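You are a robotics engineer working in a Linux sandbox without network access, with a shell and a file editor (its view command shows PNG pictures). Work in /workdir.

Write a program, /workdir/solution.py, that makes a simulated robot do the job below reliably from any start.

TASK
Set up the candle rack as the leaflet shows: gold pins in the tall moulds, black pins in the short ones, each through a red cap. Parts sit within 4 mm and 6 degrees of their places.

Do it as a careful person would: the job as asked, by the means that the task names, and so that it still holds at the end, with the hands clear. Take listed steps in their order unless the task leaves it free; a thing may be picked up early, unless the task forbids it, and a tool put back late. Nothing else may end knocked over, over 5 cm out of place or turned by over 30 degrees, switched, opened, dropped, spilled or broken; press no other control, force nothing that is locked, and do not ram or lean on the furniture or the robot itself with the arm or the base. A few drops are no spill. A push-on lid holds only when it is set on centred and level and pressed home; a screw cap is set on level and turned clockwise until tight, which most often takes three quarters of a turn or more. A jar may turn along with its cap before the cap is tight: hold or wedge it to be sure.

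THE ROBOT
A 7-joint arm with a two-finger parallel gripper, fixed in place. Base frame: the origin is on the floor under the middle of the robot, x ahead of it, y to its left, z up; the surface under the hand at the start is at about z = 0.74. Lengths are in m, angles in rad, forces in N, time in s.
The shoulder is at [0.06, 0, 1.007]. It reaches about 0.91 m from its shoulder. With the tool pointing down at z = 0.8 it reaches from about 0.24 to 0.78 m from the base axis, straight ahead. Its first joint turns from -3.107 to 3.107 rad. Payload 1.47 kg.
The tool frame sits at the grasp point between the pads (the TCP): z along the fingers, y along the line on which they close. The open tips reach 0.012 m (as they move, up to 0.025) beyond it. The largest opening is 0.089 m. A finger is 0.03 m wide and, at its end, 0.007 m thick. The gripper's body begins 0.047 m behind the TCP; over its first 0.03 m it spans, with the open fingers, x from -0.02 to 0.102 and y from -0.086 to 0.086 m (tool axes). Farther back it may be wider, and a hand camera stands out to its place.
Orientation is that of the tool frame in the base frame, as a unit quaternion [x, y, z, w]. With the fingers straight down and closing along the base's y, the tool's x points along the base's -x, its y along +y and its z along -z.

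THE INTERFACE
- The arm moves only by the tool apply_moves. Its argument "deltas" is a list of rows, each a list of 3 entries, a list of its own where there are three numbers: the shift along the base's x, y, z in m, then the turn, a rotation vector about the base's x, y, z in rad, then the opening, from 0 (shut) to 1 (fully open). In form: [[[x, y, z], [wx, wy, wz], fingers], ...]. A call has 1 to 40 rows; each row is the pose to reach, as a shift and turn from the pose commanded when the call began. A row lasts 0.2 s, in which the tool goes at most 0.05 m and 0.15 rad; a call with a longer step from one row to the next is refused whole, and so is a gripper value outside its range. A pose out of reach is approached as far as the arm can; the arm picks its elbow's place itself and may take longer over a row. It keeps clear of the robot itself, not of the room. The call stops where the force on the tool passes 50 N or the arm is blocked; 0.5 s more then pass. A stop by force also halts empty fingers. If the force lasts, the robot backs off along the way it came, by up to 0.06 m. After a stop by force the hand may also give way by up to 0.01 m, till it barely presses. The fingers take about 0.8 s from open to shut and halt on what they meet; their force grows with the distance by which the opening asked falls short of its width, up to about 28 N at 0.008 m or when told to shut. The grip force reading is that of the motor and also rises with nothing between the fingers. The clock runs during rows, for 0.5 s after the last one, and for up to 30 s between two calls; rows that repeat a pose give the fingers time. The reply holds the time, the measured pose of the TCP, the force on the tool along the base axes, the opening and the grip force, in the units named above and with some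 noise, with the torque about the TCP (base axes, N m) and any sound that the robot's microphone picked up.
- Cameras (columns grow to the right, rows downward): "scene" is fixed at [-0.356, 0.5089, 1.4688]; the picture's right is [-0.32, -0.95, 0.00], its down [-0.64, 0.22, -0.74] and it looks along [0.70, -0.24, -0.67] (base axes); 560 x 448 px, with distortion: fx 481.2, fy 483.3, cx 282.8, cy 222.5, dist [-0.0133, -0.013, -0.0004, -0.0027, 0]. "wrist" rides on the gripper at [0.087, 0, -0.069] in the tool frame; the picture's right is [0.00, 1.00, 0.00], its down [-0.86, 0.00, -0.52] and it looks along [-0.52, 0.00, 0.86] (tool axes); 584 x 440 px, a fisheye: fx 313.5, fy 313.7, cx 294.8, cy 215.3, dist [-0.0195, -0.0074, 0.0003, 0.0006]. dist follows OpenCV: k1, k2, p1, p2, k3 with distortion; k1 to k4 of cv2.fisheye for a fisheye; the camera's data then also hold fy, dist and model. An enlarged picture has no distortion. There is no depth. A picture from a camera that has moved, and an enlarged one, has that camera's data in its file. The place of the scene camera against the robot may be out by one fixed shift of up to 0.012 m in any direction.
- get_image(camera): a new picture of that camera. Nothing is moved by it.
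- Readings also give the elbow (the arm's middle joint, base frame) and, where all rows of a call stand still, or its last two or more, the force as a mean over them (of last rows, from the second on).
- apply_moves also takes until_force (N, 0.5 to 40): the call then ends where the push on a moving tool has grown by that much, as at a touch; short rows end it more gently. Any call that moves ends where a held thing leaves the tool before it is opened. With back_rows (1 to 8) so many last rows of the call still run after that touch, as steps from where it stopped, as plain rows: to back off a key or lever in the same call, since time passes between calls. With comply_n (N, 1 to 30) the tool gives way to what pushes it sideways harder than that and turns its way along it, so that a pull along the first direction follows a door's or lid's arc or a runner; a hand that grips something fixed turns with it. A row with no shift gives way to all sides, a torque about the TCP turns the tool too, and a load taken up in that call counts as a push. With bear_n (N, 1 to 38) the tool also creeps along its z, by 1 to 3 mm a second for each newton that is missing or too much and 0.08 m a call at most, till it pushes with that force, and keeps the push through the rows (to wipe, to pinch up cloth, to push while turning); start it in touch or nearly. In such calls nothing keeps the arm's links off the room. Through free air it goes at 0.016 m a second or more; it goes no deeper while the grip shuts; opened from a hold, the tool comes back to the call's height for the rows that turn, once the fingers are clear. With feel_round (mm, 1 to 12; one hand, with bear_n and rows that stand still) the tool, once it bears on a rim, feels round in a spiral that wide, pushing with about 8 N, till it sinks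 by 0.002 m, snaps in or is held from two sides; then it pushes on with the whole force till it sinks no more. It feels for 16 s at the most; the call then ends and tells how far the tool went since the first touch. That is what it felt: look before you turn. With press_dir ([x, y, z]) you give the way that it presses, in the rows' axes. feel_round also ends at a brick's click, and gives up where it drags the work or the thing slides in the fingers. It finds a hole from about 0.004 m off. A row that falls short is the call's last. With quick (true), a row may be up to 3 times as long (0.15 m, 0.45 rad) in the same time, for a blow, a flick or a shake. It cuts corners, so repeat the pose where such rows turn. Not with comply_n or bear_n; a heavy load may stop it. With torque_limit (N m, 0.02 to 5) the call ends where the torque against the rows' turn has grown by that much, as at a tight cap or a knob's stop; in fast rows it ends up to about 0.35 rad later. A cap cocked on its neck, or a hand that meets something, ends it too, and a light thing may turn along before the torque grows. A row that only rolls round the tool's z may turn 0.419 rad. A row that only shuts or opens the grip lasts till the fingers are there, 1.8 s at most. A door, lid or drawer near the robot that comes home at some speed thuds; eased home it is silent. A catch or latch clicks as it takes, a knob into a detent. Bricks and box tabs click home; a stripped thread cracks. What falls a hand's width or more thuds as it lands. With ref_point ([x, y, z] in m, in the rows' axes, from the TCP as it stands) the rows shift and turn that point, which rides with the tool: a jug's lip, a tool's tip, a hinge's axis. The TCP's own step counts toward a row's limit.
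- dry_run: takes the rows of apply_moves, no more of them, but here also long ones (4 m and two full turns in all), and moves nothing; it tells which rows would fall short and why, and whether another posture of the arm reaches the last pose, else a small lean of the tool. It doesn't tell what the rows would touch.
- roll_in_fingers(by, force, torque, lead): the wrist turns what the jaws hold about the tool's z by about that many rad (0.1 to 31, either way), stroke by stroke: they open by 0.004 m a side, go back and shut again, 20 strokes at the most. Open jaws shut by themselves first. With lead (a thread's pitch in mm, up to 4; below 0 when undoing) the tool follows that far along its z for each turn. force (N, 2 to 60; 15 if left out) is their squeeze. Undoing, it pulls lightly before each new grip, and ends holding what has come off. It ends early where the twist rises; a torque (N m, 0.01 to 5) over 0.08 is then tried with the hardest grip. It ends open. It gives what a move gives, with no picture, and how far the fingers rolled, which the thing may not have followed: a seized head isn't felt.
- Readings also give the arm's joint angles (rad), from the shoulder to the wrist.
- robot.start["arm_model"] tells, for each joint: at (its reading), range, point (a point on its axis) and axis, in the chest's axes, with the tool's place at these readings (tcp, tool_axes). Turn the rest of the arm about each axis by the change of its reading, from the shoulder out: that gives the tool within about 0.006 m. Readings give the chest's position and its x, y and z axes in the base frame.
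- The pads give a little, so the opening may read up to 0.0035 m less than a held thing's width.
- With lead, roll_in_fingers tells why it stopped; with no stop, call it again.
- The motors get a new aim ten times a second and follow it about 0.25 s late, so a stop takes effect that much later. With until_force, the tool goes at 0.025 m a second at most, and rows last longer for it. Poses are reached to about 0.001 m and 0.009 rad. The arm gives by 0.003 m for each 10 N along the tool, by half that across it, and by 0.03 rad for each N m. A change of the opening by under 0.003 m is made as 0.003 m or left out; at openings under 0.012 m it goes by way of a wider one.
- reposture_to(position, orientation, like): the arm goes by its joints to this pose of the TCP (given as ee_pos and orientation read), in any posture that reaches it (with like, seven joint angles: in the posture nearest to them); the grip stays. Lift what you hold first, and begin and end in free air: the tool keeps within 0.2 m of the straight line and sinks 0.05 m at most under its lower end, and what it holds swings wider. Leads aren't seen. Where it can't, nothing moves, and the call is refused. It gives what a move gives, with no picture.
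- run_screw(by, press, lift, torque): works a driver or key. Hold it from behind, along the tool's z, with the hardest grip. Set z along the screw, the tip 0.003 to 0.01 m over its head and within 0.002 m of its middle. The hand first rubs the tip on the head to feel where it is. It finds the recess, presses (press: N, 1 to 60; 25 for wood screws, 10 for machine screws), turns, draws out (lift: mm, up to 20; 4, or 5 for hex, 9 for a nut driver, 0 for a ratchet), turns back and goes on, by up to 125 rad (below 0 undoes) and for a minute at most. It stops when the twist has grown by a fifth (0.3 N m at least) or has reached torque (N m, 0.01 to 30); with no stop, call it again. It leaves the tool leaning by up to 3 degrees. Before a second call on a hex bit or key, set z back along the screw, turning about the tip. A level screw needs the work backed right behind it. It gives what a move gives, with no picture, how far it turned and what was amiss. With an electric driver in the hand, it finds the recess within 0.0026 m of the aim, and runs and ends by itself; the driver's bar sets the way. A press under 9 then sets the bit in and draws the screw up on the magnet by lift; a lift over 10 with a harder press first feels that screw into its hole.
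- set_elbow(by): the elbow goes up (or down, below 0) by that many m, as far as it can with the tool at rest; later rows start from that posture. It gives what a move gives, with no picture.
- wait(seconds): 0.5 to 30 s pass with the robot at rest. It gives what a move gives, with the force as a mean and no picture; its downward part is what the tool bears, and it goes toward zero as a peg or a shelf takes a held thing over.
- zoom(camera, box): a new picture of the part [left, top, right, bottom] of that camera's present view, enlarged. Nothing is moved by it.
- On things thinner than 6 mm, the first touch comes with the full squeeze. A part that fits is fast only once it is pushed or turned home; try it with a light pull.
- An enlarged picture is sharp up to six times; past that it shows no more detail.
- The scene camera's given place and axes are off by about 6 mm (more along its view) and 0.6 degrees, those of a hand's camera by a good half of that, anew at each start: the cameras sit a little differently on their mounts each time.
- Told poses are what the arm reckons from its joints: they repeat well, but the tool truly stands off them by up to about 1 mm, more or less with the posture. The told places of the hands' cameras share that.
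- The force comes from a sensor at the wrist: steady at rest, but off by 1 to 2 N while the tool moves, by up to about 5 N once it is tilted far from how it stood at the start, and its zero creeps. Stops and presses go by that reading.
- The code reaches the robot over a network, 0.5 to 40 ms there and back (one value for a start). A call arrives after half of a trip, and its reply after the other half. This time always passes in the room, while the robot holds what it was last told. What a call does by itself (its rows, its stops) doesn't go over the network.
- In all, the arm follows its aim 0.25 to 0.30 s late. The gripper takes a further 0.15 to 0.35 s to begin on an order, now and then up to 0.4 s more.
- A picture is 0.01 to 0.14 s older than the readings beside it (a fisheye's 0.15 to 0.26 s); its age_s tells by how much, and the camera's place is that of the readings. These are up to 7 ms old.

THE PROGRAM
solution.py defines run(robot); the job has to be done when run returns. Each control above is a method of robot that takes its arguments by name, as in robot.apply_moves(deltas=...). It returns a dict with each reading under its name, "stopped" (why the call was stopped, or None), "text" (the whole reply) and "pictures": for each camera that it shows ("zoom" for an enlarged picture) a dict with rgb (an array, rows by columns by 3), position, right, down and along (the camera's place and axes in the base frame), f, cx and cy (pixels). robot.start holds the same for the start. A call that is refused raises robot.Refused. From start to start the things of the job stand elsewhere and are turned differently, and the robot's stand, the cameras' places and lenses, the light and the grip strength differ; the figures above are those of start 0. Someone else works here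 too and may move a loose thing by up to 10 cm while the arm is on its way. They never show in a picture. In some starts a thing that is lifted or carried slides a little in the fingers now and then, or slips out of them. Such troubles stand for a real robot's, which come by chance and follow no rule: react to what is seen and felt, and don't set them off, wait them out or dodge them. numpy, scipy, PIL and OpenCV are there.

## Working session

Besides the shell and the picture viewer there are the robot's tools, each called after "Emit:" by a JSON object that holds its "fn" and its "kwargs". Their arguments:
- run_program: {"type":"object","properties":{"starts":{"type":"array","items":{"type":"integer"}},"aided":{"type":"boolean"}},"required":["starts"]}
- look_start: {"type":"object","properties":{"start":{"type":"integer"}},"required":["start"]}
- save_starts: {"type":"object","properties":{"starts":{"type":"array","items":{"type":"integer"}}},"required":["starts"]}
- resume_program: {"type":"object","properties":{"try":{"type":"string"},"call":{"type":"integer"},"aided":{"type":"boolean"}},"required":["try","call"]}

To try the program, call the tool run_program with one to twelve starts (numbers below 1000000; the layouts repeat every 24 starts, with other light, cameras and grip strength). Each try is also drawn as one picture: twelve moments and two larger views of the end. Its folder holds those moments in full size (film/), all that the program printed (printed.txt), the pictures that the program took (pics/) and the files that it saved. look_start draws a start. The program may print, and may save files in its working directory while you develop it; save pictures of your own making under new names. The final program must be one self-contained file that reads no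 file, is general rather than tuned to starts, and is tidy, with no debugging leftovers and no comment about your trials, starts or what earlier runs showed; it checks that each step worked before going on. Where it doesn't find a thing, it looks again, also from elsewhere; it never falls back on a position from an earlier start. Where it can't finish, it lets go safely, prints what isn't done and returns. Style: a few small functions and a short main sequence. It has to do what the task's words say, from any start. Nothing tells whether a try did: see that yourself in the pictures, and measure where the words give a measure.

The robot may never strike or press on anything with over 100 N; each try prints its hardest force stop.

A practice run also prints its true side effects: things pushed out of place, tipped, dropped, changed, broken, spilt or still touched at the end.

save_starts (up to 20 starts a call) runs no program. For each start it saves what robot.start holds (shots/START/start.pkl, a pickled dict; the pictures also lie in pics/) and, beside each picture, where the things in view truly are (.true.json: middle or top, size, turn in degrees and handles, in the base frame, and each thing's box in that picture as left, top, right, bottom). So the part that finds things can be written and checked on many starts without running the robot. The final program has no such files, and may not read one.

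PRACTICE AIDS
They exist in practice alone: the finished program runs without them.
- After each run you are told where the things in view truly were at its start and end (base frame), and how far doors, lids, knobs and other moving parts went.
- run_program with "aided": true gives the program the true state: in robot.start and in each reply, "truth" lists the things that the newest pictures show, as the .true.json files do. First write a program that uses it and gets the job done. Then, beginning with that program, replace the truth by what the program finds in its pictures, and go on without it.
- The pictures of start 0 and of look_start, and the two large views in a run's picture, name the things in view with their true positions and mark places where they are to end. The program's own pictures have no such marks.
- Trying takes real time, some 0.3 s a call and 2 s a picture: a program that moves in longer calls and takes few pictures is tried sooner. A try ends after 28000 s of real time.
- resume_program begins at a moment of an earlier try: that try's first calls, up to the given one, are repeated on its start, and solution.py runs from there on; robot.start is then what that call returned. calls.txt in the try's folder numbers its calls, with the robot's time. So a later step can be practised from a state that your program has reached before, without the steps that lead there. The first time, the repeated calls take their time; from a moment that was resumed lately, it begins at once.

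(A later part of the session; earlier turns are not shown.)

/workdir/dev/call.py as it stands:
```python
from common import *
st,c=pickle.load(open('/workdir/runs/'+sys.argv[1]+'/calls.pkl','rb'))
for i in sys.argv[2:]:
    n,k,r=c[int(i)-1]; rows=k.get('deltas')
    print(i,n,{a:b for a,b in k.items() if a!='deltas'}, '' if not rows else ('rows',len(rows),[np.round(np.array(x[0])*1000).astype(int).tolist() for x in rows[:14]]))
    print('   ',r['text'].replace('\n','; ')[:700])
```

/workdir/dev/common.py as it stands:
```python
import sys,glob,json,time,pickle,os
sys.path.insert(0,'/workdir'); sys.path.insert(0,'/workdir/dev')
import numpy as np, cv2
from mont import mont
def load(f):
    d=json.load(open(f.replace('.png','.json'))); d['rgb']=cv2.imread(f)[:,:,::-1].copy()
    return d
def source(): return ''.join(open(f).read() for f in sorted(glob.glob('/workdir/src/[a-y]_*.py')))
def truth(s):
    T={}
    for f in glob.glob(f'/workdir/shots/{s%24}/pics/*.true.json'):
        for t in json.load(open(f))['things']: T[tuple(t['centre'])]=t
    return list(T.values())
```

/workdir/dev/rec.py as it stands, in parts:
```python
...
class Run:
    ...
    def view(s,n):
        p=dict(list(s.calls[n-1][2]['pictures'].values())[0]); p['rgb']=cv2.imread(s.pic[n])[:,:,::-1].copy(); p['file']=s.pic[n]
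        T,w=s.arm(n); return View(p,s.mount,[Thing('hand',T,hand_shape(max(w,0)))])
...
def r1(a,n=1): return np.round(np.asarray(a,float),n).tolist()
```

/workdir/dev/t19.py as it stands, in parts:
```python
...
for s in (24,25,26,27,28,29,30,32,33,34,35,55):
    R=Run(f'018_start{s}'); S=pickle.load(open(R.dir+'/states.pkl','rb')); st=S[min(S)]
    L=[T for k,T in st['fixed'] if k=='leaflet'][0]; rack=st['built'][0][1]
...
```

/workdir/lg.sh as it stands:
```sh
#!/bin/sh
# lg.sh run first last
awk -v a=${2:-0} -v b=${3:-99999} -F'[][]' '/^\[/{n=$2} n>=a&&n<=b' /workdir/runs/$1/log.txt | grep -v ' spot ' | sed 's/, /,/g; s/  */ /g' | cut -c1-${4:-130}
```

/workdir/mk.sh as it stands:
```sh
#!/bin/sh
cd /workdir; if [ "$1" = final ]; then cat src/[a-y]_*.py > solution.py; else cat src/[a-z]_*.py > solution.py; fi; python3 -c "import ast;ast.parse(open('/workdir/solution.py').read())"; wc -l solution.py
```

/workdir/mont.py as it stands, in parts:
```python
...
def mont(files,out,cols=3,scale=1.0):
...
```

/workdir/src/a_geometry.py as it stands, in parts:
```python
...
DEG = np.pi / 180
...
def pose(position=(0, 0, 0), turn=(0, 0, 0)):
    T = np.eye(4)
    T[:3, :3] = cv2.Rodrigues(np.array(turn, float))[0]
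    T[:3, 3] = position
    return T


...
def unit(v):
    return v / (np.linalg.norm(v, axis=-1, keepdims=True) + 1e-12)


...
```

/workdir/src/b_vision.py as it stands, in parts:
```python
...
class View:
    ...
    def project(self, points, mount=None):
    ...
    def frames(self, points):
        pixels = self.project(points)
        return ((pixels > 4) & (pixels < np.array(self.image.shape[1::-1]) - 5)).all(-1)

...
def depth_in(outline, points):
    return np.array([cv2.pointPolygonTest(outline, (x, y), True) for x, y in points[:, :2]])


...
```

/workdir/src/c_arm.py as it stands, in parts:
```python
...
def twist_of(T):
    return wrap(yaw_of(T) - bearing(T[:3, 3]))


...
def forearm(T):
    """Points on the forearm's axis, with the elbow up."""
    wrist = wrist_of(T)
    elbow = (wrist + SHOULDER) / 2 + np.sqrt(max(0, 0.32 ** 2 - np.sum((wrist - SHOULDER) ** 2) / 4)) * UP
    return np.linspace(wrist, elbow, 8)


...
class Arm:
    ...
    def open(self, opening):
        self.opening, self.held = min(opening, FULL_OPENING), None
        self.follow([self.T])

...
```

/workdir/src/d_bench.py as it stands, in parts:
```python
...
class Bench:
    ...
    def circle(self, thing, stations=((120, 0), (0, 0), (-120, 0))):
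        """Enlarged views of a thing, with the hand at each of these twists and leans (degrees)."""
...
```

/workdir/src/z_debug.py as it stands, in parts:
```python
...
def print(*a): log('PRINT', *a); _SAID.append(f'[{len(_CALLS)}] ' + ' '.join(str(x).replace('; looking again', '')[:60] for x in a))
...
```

```bash
cd /workdir/dev; cat > t20.py <<'E'
from rec import *
rows=[]
for d in sorted(glob.glob('/workdir/runs/0[12]*/calls.pkl')):
    st,calls=pickle.load(open(d,'rb'))
    for i,(n,kw,r) in enumerate(calls):
        if 'joint angles' in r and n not in('zoom','get_image'):
            T=pose(r['ee_pos']); T[:3,:3]=Rotation.from_quat(r['orientation']).as_matrix()
            f=forearm(T); bend=np.arccos(unit(f[0]-f[-1])@T[:3,2])
            rows.append((d.split('/')[3],i+1,r['joint angles'],bend,r['stopped'],twist_of(T)/DEG, T[2,3]))
print([ (j['range']) for j in st['arm_model']['joints']] if 'joints' in st['arm_model'] else st['arm_model'])
rows.sort(key=lambda r:-abs(r[2][5]))
seen=set()
for r in rows[:150]:
    key=(r[0],r[1]//15)
    if key in seen: continue
    seen.add(key); print(r[0],r[1],r1(r[2],2),'bend %.2f tw %d z %.2f'%(r[3],r[5],r[6]),(r[4] or '')[:60])
print('blocked:')
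for r in rows:
    if r[4] and 'blocked' in r[4]: print(r[0],r[1],r1(r[2],2),r[4][:80])
E
python3 t20.py | cut -c1-200 | head -60
```

```text
{'at': [1.64393, -0.59463, -1.0547, 2.1293, -0.52098, 1.3652, -2.35061], 'range': [[-3.05433, 3.05433], [-2.02458, 2.05949], [-3.05433, 3.05433], [-0.05236, 3.15905], [-3.05433, 3.05433], [-1.65806, 3
020_start57 679 [0.52, 0.82, -1.05, 0.69, 0.84, 2.48, 0.2] bend 2.59 tw -28 z 1.10 
015_start4 488 [2.04, 1.67, -2.6, 2.32, 1.23, 2.23, -1.11] bend 0.26 tw 0 z 1.08 
015_start4 280 [2.04, 1.66, -2.6, 2.32, 1.23, 2.23, -1.12] bend 0.25 tw 0 z 1.08 
015_start4 202 [2.04, 1.67, -2.6, 2.32, 1.22, 2.22, -1.12] bend 0.26 tw 0 z 1.08 
015_start4 306 [2.04, 1.67, -2.6, 2.32, 1.23, 2.22, -1.11] bend 0.25 tw 0 z 1.08 
015_start4 259 [2.05, 1.67, -2.6, 2.33, 1.23, 2.22, -1.11] bend 0.25 tw 0 z 1.08 
015_start4 358 [2.05, 1.66, -2.59, 2.31, 1.22, 2.22, -1.11] bend 0.27 tw 0 z 1.08 
015_start4 332 [2.05, 1.66, -2.6, 2.32, 1.22, 2.22, -1.11] bend 0.26 tw 0 z 1.08 
015_start4 384 [2.05, 1.66, -2.6, 2.32, 1.22, 2.21, -1.11] bend 0.25 tw 0 z 1.08 
020_start53 87 [-1.09, -1.65, 0.55, 2.31, 1.22, 2.21, -1.11] bend 0.27 tw 0 z 1.08 
020_start53 90 [-1.09, -1.65, 0.55, 2.31, 1.22, 2.21, -1.11] bend 0.27 tw 0 z 1.08 
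015_start4 410 [2.05, 1.66, -2.6, 2.33, 1.22, 2.21, -1.1] bend 0.25 tw 0 z 1.08 
015_start4 436 [2.06, 1.66, -2.6, 2.33, 1.22, 2.21, -1.1] bend 0.25 tw 0 z 1.08 
015_start4 462 [2.06, 1.66, -2.6, 2.33, 1.22, 2.2, -1.1] bend 0.25 tw 0 z 1.08 
016_start7 585 [0.48, 0.86, 0.05, 0.78, -0.04, 2.19, -0.0] bend 2.50 tw 1 z 0.97 
017_start31 513 [-0.56, 0.94, -0.08, 0.82, -0.01, 2.17, -0.11] bend 2.45 tw 5 z 0.92 
020_start51 410 [1.16, 1.02, -0.68, 0.79, 0.28, 2.15, -0.42] bend 2.42 tw 13 z 0.93 
018_start33 173 [0.41, 0.97, 0.19, 0.78, -0.15, 2.14, 0.02] bend 2.43 tw 3 z 0.91 
020_start51 644 [-0.68, 0.79, 0.14, 1.08, -0.14, 2.13, -0.04] bend 2.35 tw 7 z 0.93 
017_start1 696 [1.51, 0.77, 0.25, 0.82, -0.68, 2.11, -0.82] bend 2.29 tw 56 z 1.04 
017_start1 522 [1.57, 0.74, 0.17, 0.86, -0.62, 2.11, -0.8] bend 2.29 tw 54 z 1.04 
016_start7 582 [0.48, 0.93, 0.04, 0.8, -0.04, 2.1, -0.0] bend 2.40 tw 1 z 0.92 
020_start48 152 [1.03, 0.84, 0.34, 0.86, -0.43, 2.09, -0.3] bend 2.31 tw 26 z 0.96 
016_start0 549 [1.46, 0.99, -0.35, 0.8, -0.23, 2.08, -0.72] bend 2.37 tw 41 z 0.93 
020_start57 731 [-0.69, 0.89, -0.13, 0.79, 0.1, 2.06, 0.01] bend 2.36 tw -3 z 0.95 
020_start58 530 [1.88, 0.9, -0.18, 0.78, -0.28, 2.05, -0.68] bend 2.35 tw 41 z 0.97 stopped in row 3: the arm was blocked (arm near the robot's 
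017_start4 336 [0.62, 0.79, -0.34, 0.84, 0.15, 2.05, -0.16] bend 2.32 tw 3 z 0.99 
020_start57 312 [0.26, 0.95, 0.47, 0.79, 0.01, 2.03, 0.64] bend 2.34 tw -33 z 0.94 
016_start7 684 [0.32, 1.03, 0.73, 0.75, -0.75, 2.02, -0.28] bend 2.18 tw 32 z 0.92 
015_start4 360 [1.68, 1.54, -2.52, 2.34, 1.14, 2.02, -1.03] bend 0.25 tw 0 z 1.08 
020_start50 464 [1.28, 1.04, 0.39, 0.75, -0.99, 1.98, -0.91] bend 2.07 tw 70 z 0.93 
020_start57 317 [0.36, 1.04, 0.2, 0.79, 0.19, 1.96, 0.54] bend 2.25 tw -34 z 0.87 
016_start7 428 [0.3, 0.44, 0.36, 1.47, -0.05, 1.95, 0.16] bend 2.08 tw -5 z 0.98 
020_start51 351 [0.47, 0.49, 0.37, 1.5, -0.13, 1.95, 0.04] bend 2.07 tw 6 z 0.95 
017_start2 208 [1.22, 1.0, 0.23, 0.78, -0.68, 1.94, -0.75] bend 2.13 tw 57 z 0.91 
020_start51 400 [0.95, 1.06, -0.3, 0.8, 0.21, 1.92, -0.09] bend 2.21 tw 0 z 0.85 
017_start31 780 [0.58, 0.93, -0.12, 0.77, 0.22, 1.92, 0.26] bend 2.21 tw -19 z 0.92 
017_start2 219 [1.01, 0.47, 0.23, 1.36, -0.28, 1.91, -0.3] bend 2.04 tw 27 z 0.99 
020_start57 480 [-0.7, 0.81, -0.29, 0.8, 0.16, 1.9, -0.13] bend 2.20 tw 3 z 0.99 
020_start51 499 [0.93, 0.62, -0.27, 1.33, 0.07, 1.9, -0.16] bend 2.07 tw 5 z 0.93 
020_start57 792 [0.09, 0.85, 0.39, 0.95, -0.22, 1.9, 0.16] bend 2.13 tw -2 z 0.92 
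017_start2 231 [1.26, 0.83, 0.06, 0.88, -0.49, 1.9, -0.8] bend 2.11 tw 55 z 0.96 
016_start0 409 [0.12, 0.76, -0.38, 0.78, 0.22, 1.87, -0.15] bend 2.17 tw 3 z 1.03 
017_start1 528 [1.58, 1.03, 0.09, 0.81, -0.55, 1.87, -0.72] bend 2.08 tw 54 z 0.87 
018_start32 1 [-1.51, -1.0, 0.74, 2.07, 0.64, 1.87, 2.3] bend 1.07 tw -174 z 1.11 
020_start50 748 [1.34, 0.93, 0.17, 0.74, -0.89, 1.86, -1.15] bend 2.02 tw 80 z 1.00 
020_start54 587 [-0.49, 0.48, -0.36, 1.39, 0.13, 1.86, -0.07] bend 2.00 tw -2 z 0.98 
017_start31 357 [-0.94, 1.0, -0.25, 0.8, 0.91, 1.86, 1.0] bend 1.98 tw -76 z 0.93 
017_start4 359 [0.61, 0.92, 0.65, 0.8, -0.7, 1.85, -0.59] bend 2.01 tw 48 z 0.96 
020_start53 337 [0.18, 0.94, 0.04, 0.75, 0.59, 1.85, 1.04] bend 2.10 tw -69 z 0.96 
016_start1 598 [1.86, 0.94, -0.32, 0.79, -0.37, 1.84, -1.03] bend 2.12 tw 64 z 0.96 
020_start50 671 [0.68, 0.78, -0.01, 0.8, -0.03, 1.84, -0.11] bend 2.14 tw 6 z 0.99 
020_start54 235 [0.62, 1.05, 0.22, 0.79, -0.72, 1.84, -0.79] bend 2.02 tw 61 z 0.87 
017_start4 363 [0.8, 1.11, 0.49, 0.77, -0.82, 1.83, -0.67] bend 1.97 tw 57 z 0.85 
020_start57 384 [0.9, 0.82, -0.14, 0.97, -0.06, 1.83, -0.35] bend 2.07 tw 20 z 0.92 
015_start4 466 [1.31, 1.4, -2.48, 2.36, 1.04, 1.82, -0.94] bend 0.26 tw 0 z 1.08 
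017_start4 224 [1.16, 0.97, 0.06, 0.83, -0.62, 1.82, -0.89] bend 2.02 tw 65 z 0.91 
017_start31 583 [-0.81, 0.73, -0.04, 0.8, 0.01, 1.82, -0.06] bend 2.12 tw 2 z 1.02 
015_start4 210 [0.06, 1.28, -1.78, 1.4, 1.31, 1.82, 1.37] bend 1.34 tw -113 z 0.96 
```

```bash
cd /workdir/dev; python3 call.py 020_start58 528 529 | cut -c1-1500; cat ../runs/020_start58/pics/000_scene.json | cut -c1-400
```

```text
528 apply_moves {} ('rows', 40, [[0, 0, 2], [0, 0, 8], [0, 0, 18], [0, 0, 31], [0, 0, 47], [0, 0, 64], [0, 0, 83], [0, 0, 103], [0, 0, 122], [0, 0, 140], [0, 0, 156], [0, 0, 169], [0, 0, 178], [0, 0, 184]])
    t: 2340.6; ee_pos: [0.0294, 0.5419, 0.9646]; orientation: [0.361, 0.865, -0.138, 0.319]; force: [-1.0, -0.2, -1.1]; wrist_torque: [0.05, -0.1, 0.11]; width: 0.0437; finger_force: 27.5; joint angles: [1.878, 0.895, -0.175, 0.787, -0.279, 2.053, -0.681]; elbow: [-0.01, 0.2521, 1.15]; joints allow a turn about the tool's z of: [0.0, -2.443]; chest position: [-0.0001, 0.0001, 1.0069]; chest axes: [[1.0, 0.0, 0.0], [0.0, 1.0, 0.0], [0.0, 0.0, 1.0]]; stops so far: 1; stopped in row 38: the arm was blocked (arm near the robot's body); the commanded pose is now the measured one
529 apply_moves {} ('rows', 13, [[0, 0, 1], [-1, -3, 1], [-1, -1, -3], [-2, 1, -14], [-2, 7, -31], [-2, 11, -53], [-2, 11, -75], [-2, 11, -97], [-2, 11, -114], [-2, 11, -126], [-2, 11, -130], [-2, 11, -130], [-2, 11, -130]])
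    t: 2341.6; ee_pos: [0.0294, 0.5418, 0.9654]; orientation: [0.361, 0.866, -0.138, 0.318]; force: [-0.9, -0.1, -0.6]; wrist_torque: [0.07, -0.07, 0.1]; width: 0.0437; finger_force: 27.9; joint angles: [1.878, 0.895, -0.175, 0.785, -0.281, 2.053, -0.681]; elbow: [-0.0099, 0.2511, 1.1499]; joints allow a turn about the tool's z of: [0.0, -2.443]; chest position: [-0.0001, 0.0001, 1.0069]; chest axes: [[1.0, 0.0, 0.0], [0.0, 1.0, 0.0], [0.0, 0.0, 1.0]]; stops so far: 2; stopped in row 2: the arm was blocked (arm near the robot's body); the commanded pose is now the measured one
{"position": [-0.6333, 0.6626, 1.5564], "right": [-0.3897, -0.9209, 0.0], "down": [-0.5109, 0.2162, -0.832], "along": [0.7662, -0.3243, -0.5548], "f": 589.8, "cx": 282.8, "cy": 222.5, "fy": 592.3, "dist": [-0.0133, -0.013, -0.0004, -0.0027, 0], "model": "radial", "age_s": 0.07}
```

View /workdir/runs/020_start58/film.png

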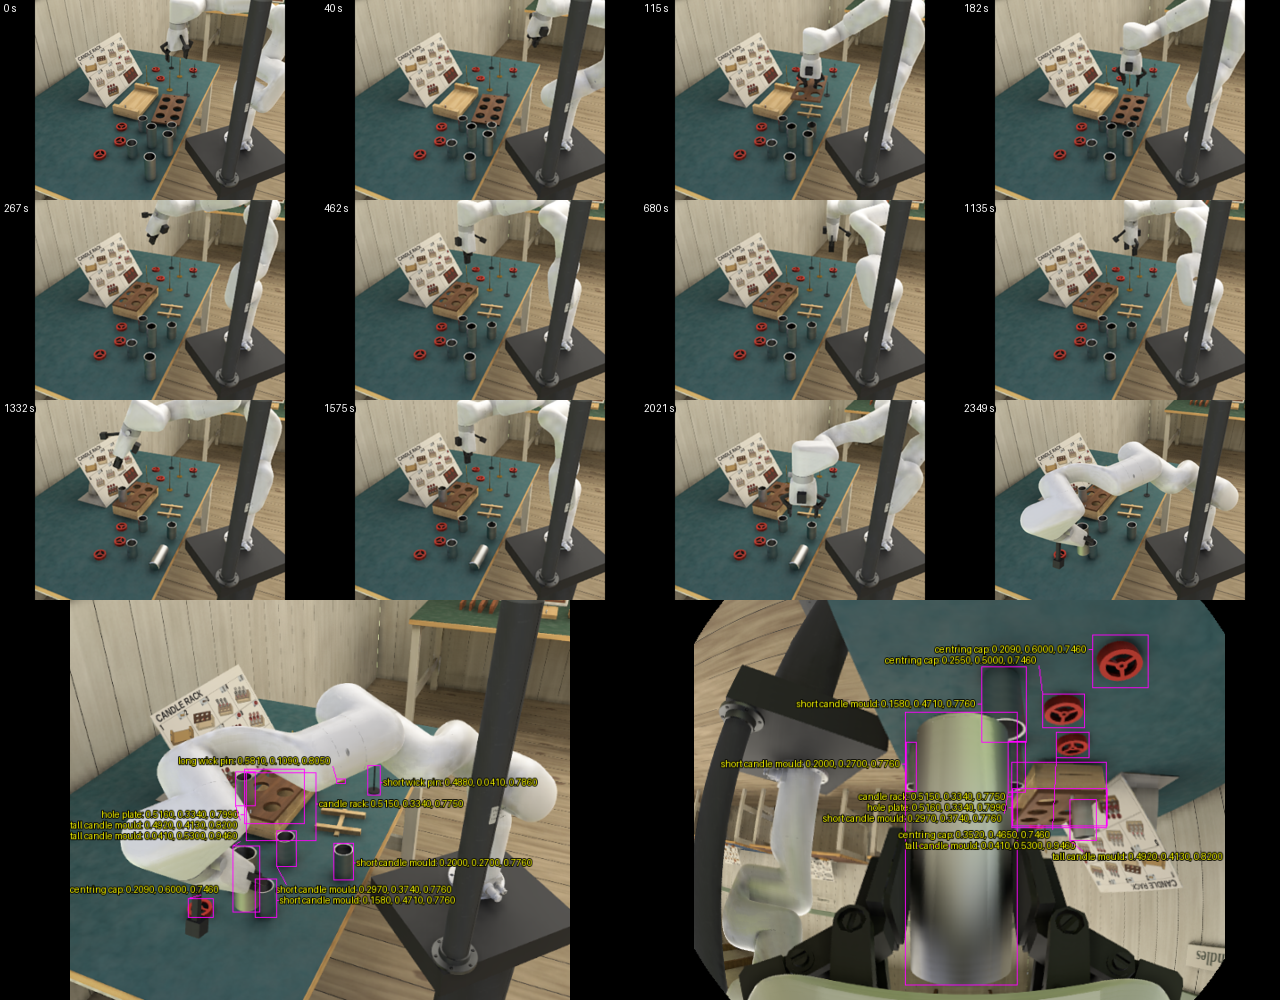

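```bash
cd /workdir; cp solution.py /tmp/stress_020.py; head -3 runs/020_start58/calls.txt; sed -n '526,530p' runs/020_start58/calls.txt | cut -c1-200; cat > solution.py <<'E'
import numpy as np
def run(robot):
    print(robot.start['text'][:900])
    g=0.0
    for name,row in dict(xp=[[.05,0,0],[0,0,0],g],xm=[[-.05,0,0],[0,0,0],g],yp=[[0,.02,0],[0,0,0],g],ym=[[0,-.05,0],[0,0,0],g],up=[[0,-.02,.05],[0,0,0],g],dn=[[0,0,-.05],[0,0,0],g],
                         rzp=[[0,0,0],[0,0,.2],g],rzm=[[0,0,0],[0,0,-.2],g],rxp=[[0,0,0],[.2,0,0],g],rxm=[[0,0,0],[-.2,0,0],g]).items():
        r=robot.dry_run(deltas=[row]); print(name, r['text'][:330])
    r=robot.set_elbow(by=0.05); print(r['text'][:700])
    r=robot.reposture_to(position=[0.06+0.4*np.cos(1.6),0.4*np.sin(1.6),1.1],orientation=[np.cos(.8),np.sin(.8),0,0],like=[1.6,-.4,0,2,0,1.4,0]); print(r['text'][:700])
E
```

```text
1 1.8 s apply_moves
2 5.2 s reposture_to
3 8.0 s apply_moves
526 2329.9 s apply_moves
527 2331.9 s apply_moves
528 2340.6 s apply_moves
529 2341.6 s apply_moves
530 2342.6 s apply_moves
```

Emit:
{"fn": "resume_program", "kwargs": {"try": "020_start58", "call": 528}}

```text
start 58: the program ran to its end; ended at 2344 s after 12 calls; force stops 0; side effects: wax mould on the floor; wax mould is still touched; picture: runs/021_start58/film.png
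truly, at the start (base frame, m): candle rack middle [0.515, 0.334, 0.775], turned -46.0 degrees; hole plate middle [0.383, 0.194, 0.758], turned -36.0 degrees; tall candle mould middle [0.11, 0.329, 0.795], turned 179.0 degrees; long wick pin middle [0.701, 0.208, 0.805], turned 0.0 degrees; centring cap middle [0.255, 0.5, 0.746], turned 85.0 degrees; tall candle mould middle [0.021, 0.442, 0.795], turned -176.0 degrees; long wick pin middle [0.581, 0.109, 0.805], turned 10.0 degrees; centring cap middle [0.352, 0.465, 0.746], turned 36.0 degrees; tall candle mould middle [0.182, 0.374, 0.795], turned 117.0 degrees; long wick pin middle [0.707, -0.019, 0.805], turned 156.0 degrees; centring cap middle [0.209, 0.6, 0.746], turned 104.0 degrees; short candle mould middle [0.2, 0.27, 0.776], turned -56.0 degrees; short wick pin middle [0.673, -0.106, 0.786], turned -44.0 degrees; centring cap middle [0.742, -0.138, 0.746], turned -33.0 degrees; short candle mould middle [0.297, 0.374, 0.776], turned 124.0 degrees; short wick pin middle [0.839, -0.022, 0.786], turned -112.0 degrees
truly, at the end (base frame, m): candle rack middle [0.515, 0.334, 0.775], turned -46.0 degrees; hole plate middle [0.516, 0.334, 0.799], turned -46.0 degrees; long wick pin middle [0.701, 0.208, 0.805], turned 0.0 degrees; centring cap middle [0.255, 0.5, 0.746], turned 85.0 degrees; tall candle mould middle [0.048, 0.401, 1.073], turned 169.0 degrees; long wick pin middle [0.581, 0.109, 0.805], turned 10.0 degrees; centring cap middle [0.352, 0.465, 0.746], turned 36.0 degrees; tall candle mould middle [0.492, 0.413, 0.82], turned 85.0 degrees; long wick pin middle [0.707, -0.019, 0.805], turned 156.0 degrees; centring cap middle [0.209, 0.6, 0.746], turned 104.0 degrees; short candle mould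 middle [0.2, 0.27, 0.776], turned -56.0 degrees; short wick pin middle [0.673, -0.106, 0.786], turned -44.0 degrees; centring cap middle [0.742, -0.138, 0.746], turned -33.0 degrees; short candle mould middle [0.297, 0.374, 0.776], turned 124.0 degrees; short wick pin middle [0.839, -0.022, 0.786], turned -112.0 degrees; centring cap middle [0.851, 0.089, 0.746], turned -113.0 degrees
t: 2340.6
ee_pos: [0.0294, 0.5419, 0.9646]
orientation: [0.361, 0.865, -0.138, 0.319]
force: [-1.0, -0.2, -1.1]
wrist_torque: [0.05, -0.1, 0.11]
width: 0.0437
finger_force: 27.6
joint angles: [1.878, 0.895, -0.175, 0.787, -0.279, 2.053, -0.681]
elbow: [-0.0098, 0.2518, 1.1501]
joints allow a turn about the tool's z of: [0.0, -2.443]
chest position: [-0.0001, 0.0001, 1.0069]
chest axes: [[1.0, 0.0, 0.0], [0.0, 1.0, 0.0], [0.0, 0.0, 1.0]]
stops so far: 1
stopped in row 38: the arm was blocked (arm near the robot's body); the commanded pose is now the measured one
xp every row is in reach
xm every row is in reach
yp would fall short: row 1 (row 1: the arm is stretched; short by 0.007 m and 0.0 rad; no clear posture reaches the last pose from here; it does with the tool turned by [0.227, 0.035, 0.122] rad about the base axes)
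ym every row is in reach
up every row is in reach
dn every row is in reach
rzp every row is in reach
rzm would fall short: row 1 (row 1: the arm is stretched; short by 0.001 m and 0.052 rad; no clear posture reaches the last pose from here; it does with the tool turned by [0.227, -0.017, 0.122] rad about the base axes)
rxp every row is in reach
rxm would fall short: row 1 (row 1: the arm is stretched; short by 0.001 m and 0.122 rad; no clear posture reaches the last pose from here; it does with the tool turned by [0.367, 0.367, -0.07] rad about the base axes)
t: 2341.7
ee_pos: [0.0294, 0.5418, 0.9647]
orientation: [0.361, 0.865, -0.138, 0.319]
force: [-1.1, -0.4, -0.7]
wrist_torque: [0.09, -0.09, 0.13]
width: 0.0437
finger_force: 27.7
joint angles: [1.88, 0.895, -0.175, 0.787, -0.279, 2.051, -0.681]
elbow: [-0.0099, 0.2511, 1.15]
out of reach, approached as far as the arm can: row 1
chest position: [-0.0001, 0.0001, 1.0069]
chest axes: [[1.0, 0.0, 0.0], [0.0, 1.0, 0.0], [0.0, 0.0, 1.0]]
stops so far: 1
t: 2343.8
ee_pos: [0.0484, 0.3995, 1.0993]
orientation: [0.697, 0.717, 0.0, -0.001]
force: [0.4, 0.5, -1.4]
wrist_torque: [-0.08, 0.07, 0.02]
width: 0.0437
finger_force: 28.0
joint angles: [1.559, -0.262, 0.035, 1.934, 0.01, 1.468, -0.007]
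elbow: [0.0579, -0.0251, 1.3041]
chest position: [-0.0001, 0.0001, 1.0069]
chest axes: [[1.0, 0.0, 0.0], [0.0, 1.0, 0.0], [0.0, 0.0, 1.0]]
stops so far: 1
```

```bash
cd /workdir/dev; python3 - <<'E'
from rec import *
p=load('/workdir/runs/020_start58/pics/000_scene.png')
def hit(p,u,v,z):
    d=np.array(p['along'])+(u-p['cx'])/p['f']*np.array(p['right'])+(v-p['cy'])/p['f']*np.array(p['down']); o=np.array(p['position']); return o+d*(z-o[2])/d[2]
print(hit(p,493,375,.74), hit(p,505,330,.74))
ims=[cv2.imread(f'/workdir/runs/{r}/film/{sorted(os.listdir(f"/workdir/runs/{r}/film"))[k]}') for r,k in (('020_start58',0),('020_start58',11),('020_start49',0),('020_start48',0),('020_start50',0),('018_start32',0))]
mont(ims,'/workdir/m.png',3,1)
E
python3 - <<'E'
import pickle,glob,numpy as np
rows=[]
for d in sorted(glob.glob('/workdir/runs/0[12]*/calls.pkl')):
    st,calls=pickle.load(open(d,'rb'))
    for i,(n,kw,r) in enumerate(calls):
        if 'elbow' in r and n not in('zoom','get_image') and r['elbow'][1]>.1: rows.append((r['elbow'],d.split('/')[3],i+1,r['joint angles']))
rows.sort(key=lambda r:r[0][0]); seen=set()
for r in rows[:400]:
    if r[1] not in seen: seen.add(r[1]); print(r)
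E
```

```text
[-0.10819191  0.02998616  0.74      ] [-0.02512276 -0.06757442  0.74      ]
([-0.0561, 0.274, 1.0252], '015_start4', 462, [2.063, 1.662, -2.595, 2.325, 1.218, 2.203, -1.103])
([-0.052, 0.2751, 1.028], '020_start53', 87, [-1.089, -1.651, 0.55, 2.314, 1.216, 2.213, -1.114])
([-0.018, 0.2289, 1.181], '017_start1', 517, [1.861, 0.773, 0.169, 1.611, -0.586, 1.529, 2.745])
([-0.01, 0.2521, 1.15], '020_start58', 528, [1.878, 0.895, -0.175, 0.787, -0.279, 2.053, -0.681])
([-0.0041, 0.274, 1.103], '016_start1', 600, [1.855, 1.073, -0.307, 0.956, -0.323, 1.585, -0.904])
([0.0, 0.167, 1.2459], '015_start1', 166, [2.161, 0.518, -0.948, 1.946, -0.599, 0.709, 1.723])
([0.0019, 0.1732, 1.242], '016_start0', 179, [2.101, 0.522, -0.78, 1.852, -0.663, 0.763, 1.749])
([0.011, 0.212, 1.21], '020_start50', 737, [1.979, 0.696, -0.86, 1.691, -0.428, 0.726, 1.578])
([0.012, 0.1789, 1.2399], '017_start6', 281, [-1.025, -0.625, 1.742, 2.798, -0.386, -0.958, 0.768])
([0.0339, 0.1823, 1.2409], '017_start4', 147, [1.923, 0.534, -0.82, 1.861, -0.637, 0.745, 1.738])
([0.0341, 0.1089, 1.283], '012_start6', 114, [2.286, 0.321, -1.429, 2.512, 0.534, 0.653, -0.387])
([0.0441, 0.2301, 1.195], '020_start51', 216, [1.833, 0.784, -1.007, 1.709, -0.253, 0.696, 1.478])
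([0.0441, 0.1901, 1.2349], '020_start57', 391, [1.934, 0.663, -1.489, 2.541, -0.592, -0.705, 1.03])
([0.0519, 0.13, 1.274], '017_start9', 150, [1.957, 0.541, -2.222, 2.295, -1.812, -1.124, 1.51])
([0.0531, 0.1959, 1.2311], '018_start35', 328, [1.566, 0.543, 0.147, 1.88, -0.117, 0.73, 0.211])
([0.054, 0.1629, 1.256], '017_start2', 213, [1.866, 0.454, -0.902, 2.477, -0.374, -0.658, 0.572])
([0.0621, 0.1601, 1.2581], '020_start48', 177, [1.545, 0.391, 0.042, 1.866, -0.017, 0.883, 0.021])
([0.0731, 0.1389, 1.27], '018_start25', 374, [1.396, 0.314, 0.213, 2.199, -0.101, 0.637, 0.106])
([0.0751, 0.186, 1.2389], '016_start2', 521, [1.555, 0.503, -0.229, 1.405, 0.117, 1.243, 1.929])
([0.0761, 0.1289, 1.275], '020_start49', 361, [1.321, 0.283, 0.321, 1.824, -0.096, 1.049, 0.103])
([0.0822, 0.2281, 1.1971], '018_start32', 1, [-1.513, -1.005, 0.742, 2.068, 0.639, 1.866, 2.297])
([0.0831, 0.1691, 1.2511], '018_start24', 119, [1.358, 0.436, 0.248, 1.864, -0.141, 0.86, 0.106])
([0.09, 0.1579, 1.2571], '017_start31', 772, [1.614, 0.431, -0.768, 2.018, -1.038, 0.871, 2.11])
([0.094, 0.1391, 1.268], '013_start8', 340, [1.25, 0.326, 0.225, 2.178, -0.113, 0.646, 0.08])
([0.0949, 0.151, 1.2609], '013_start11', 396, [1.131, 0.396, 0.665, 1.742, -0.272, 1.101, 0.183])
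([0.098, 0.241, 1.1779], '018_start26', 371, [1.349, 0.789, 0.314, 1.049, -0.229, 1.337, 0.061])
([0.0999, 0.1002, 1.284], '013_start10', 148, [1.021, 0.201, 0.354, 2.155, -0.094, 0.805, 0.061])
([0.101, 0.14, 1.2661], '012_start0', 121, [1.091, 0.354, 0.564, 1.768, -0.215, 1.079, 0.15])
([0.1011, 0.108, 1.281], '016_start7', 151, [1.414, 0.234, -0.469, 2.161, 2.707, 0.316, -2.681])
([0.102, 0.1081, 1.2809], '018_start34', 185, [1.07, 0.229, 0.304, 2.169, -0.098, 0.754, 0.122])
([0.105, 0.1919, 1.23], '018_start28', 1, [-1.613, -0.845, 0.777, 2.087, 0.557, 1.707, 2.19])
([0.106, 0.1989, 1.224], '016_start4', 1, [-1.616, -0.871, 0.789, 2.11, 0.579, 1.703, 2.187])
```

View /workdir/m.png

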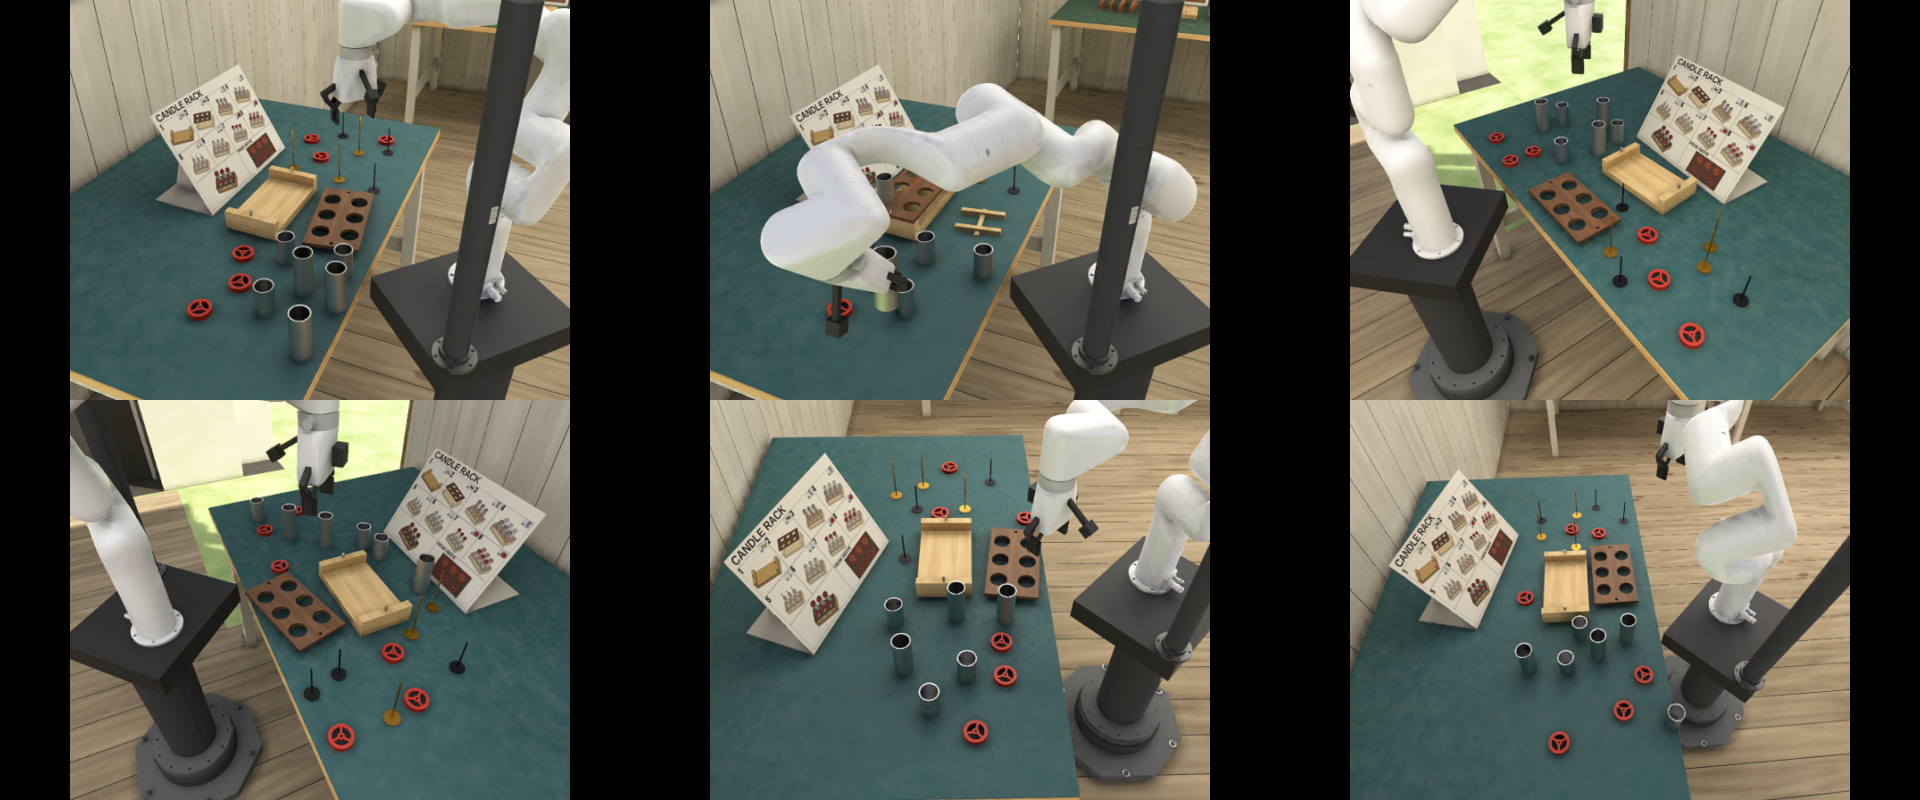

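```bash
cd /workdir; ./mk.sh; ./lg.sh 020_start51 706 945 150 | grep -E 'strays|SURVEY'; grep -E ' spot 8| spot 1[02]' runs/020_start53/log.txt | sed -n '6,10p' | cut -c1-250;  ./lg.sh 020_start53 421 715 150 | grep -E 'strays|SURVEY|identify.*q0.[4-9]'; cd dev; python3 - <<'E'
from rec import *
ims=[]
R=Run('020_start51'); p=np.array([.194,-.073,.747])
S=pickle.load(open(R.dir+'/states.pkl','rb')); st=S[max(S)]
print('depth',depth_in(st['mat'],p[None]))
for n in R.pic:
    if 840<n<940:
        v=R.view(n)
        if v.picture.get('model')=='fisheye' and v.frames(p):
            im=v.picture['rgb'][:,:,::-1].copy(); cv2.circle(im,tuple(v.project(p).astype(int).tolist()),40,(0,255,255),1); cv2.putText(im,str(n),(4,20),0,.7,(0,0,255),2)
            o=st['mat'][:,0]; 
            for a,b in zip(o,np.roll(o,1,0)):
                for q in v.project(np.c_[np.linspace(a,b,20),np.full(20,.748)]): cv2.circle(im,tuple(q.astype(int).tolist()),1,(255,0,255),-1)
            ims.append(im)
mont(ims[:9],'/workdir/m.png',3,1); print(len(ims))
E
```

```text
1334 solution.py
[709] SURVEY
[728] strays []
[760] strays []
[795] strays []
[842] SURVEY
[862] strays []
[895] strays []
[932] strays []
[444]  spot 8 gn(389,-493) gn(379,-407) gn(543,-557) cp(448,-571) cp(284,-405) cp(443,-678) cp(529,49) cp(624,26) cp(292,187) td(562,-128) bn(580,-651) bn(364,-611) bn(631,-425) td(520,-191)
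[485]  spot 10 gn(379,-407) gn(544,-556) gn(388,-495) cp(284,-406) cp(448,-571) cp(529,49) cp(625,27) td(526,-197) cp(443,-678) cp(292,186) td(561,-134) bn(631,-425) bn(364,-612) bn(580,-652)
[531]  spot 12 gn(389,-494) gn(379,-407) gn(544,-557) td(560,-130) cp(284,-406) cp(529,49) td(525,-193) cp(448,-571) cp(625,27) cp(292,186) bn(364,-612) bn(631,-425) cp(443,-680)
[586]  spot 8 gn(389,-494) gn(379,-406) gn(543,-558) cp(284,-405) cp(448,-571) cp(529,49) cp(624,27) cp(443,-678) cp(293,186) bn(580,-651) bn(364,-612) bn(632,-425) td(527,-190) td(562,-128)
[628]  spot 10 gn(379,-408) gn(544,-557) gn(389,-494) cp(284,-406) td(522,-196) cp(448,-571) cp(529,49) cp(624,28) cp(293,186) cp(443,-678) bn(632,-425) bn(364,-611) td(556,-126) bn(580,-652)
[424] SURVEY
[444] strays [[544.0,-533.0]]
[455] strays [[544.0,-533.0]]
[463] fit L_identify short mould q0.42 m10 d [0.9,0.3,-0.1] [-0.0,0.2,-0.0] at [524.3,-203.9,822.1] axis [-0.88,0.48,0.02] rival short mould m-7
[485] strays [[389.0,-474.0]]
[496] strays [[389.0,-474.0]]
[505] fit L_identify short mould q0.40 m4 d [-0.8,0.9,-0.4] [-1.3,1.5,-0.0] at [467.1,-279.9,825.7] axis [-0.48,-0.88,-0.03] rival short mould m-22
[531] strays [[539.0,-537.0],[398.0,-475.0]]
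[541] strays [[539.0,-537.0],[398.0,-475.0]]
[550] strays [[539.0,-537.0],[398.0,-475.0]]
[559] fit L_identify short mould q0.42 m10 d [-1.3,0.6,-0.4] [-1.3,1.5,-0.0] at [466.9,-280.0,826.2] axis [-0.48,-0.88,-0.03] rival short mould m-15
[559] fit L_identify black pin q0.42 m8 d [2.9,-0.5,1.0] [-0.6,-2.1,0.0] at [574.5,-154.0,812.8] axis [0.77,-0.63,-0.14] rival black pin m-3
[559] fit L_identify black pin q0.40 m4 d [2.8,-0.2,0.8] [0.8,-1.6,0.0] at [620.7,-137.4,812.6] axis [0.99,-0.01,-0.14] rival short mould m-18
[568] SURVEY
[586] strays [[540.0,-536.0]]
[597] strays [[540.0,-536.0]]
[628] strays [[389.0,-392.0]]
[639] strays [[389.0,-392.0]]
[676] strays [[539.0,-537.0],[398.0,-475.0],[436.0,-645.0]]
[687] strays [[539.0,-537.0],[398.0,-475.0],[436.0,-645.0]]
[696] strays [[539.0,-537.0],[398.0,-475.0],[436.0,-645.0]]
[704] strays [[539.0,-537.0],[398.0,-475.0],[436.0,-645.0]]
[713] fit L_identify short mould q0.41 m6 d [1.8,1.4,0.1] [-1.1,-0.1,0.0] at [542.1,-214.8,824.1] axis [-0.88,0.48,0.0] rival short mould m-4
depth [0.01367211]
25
```

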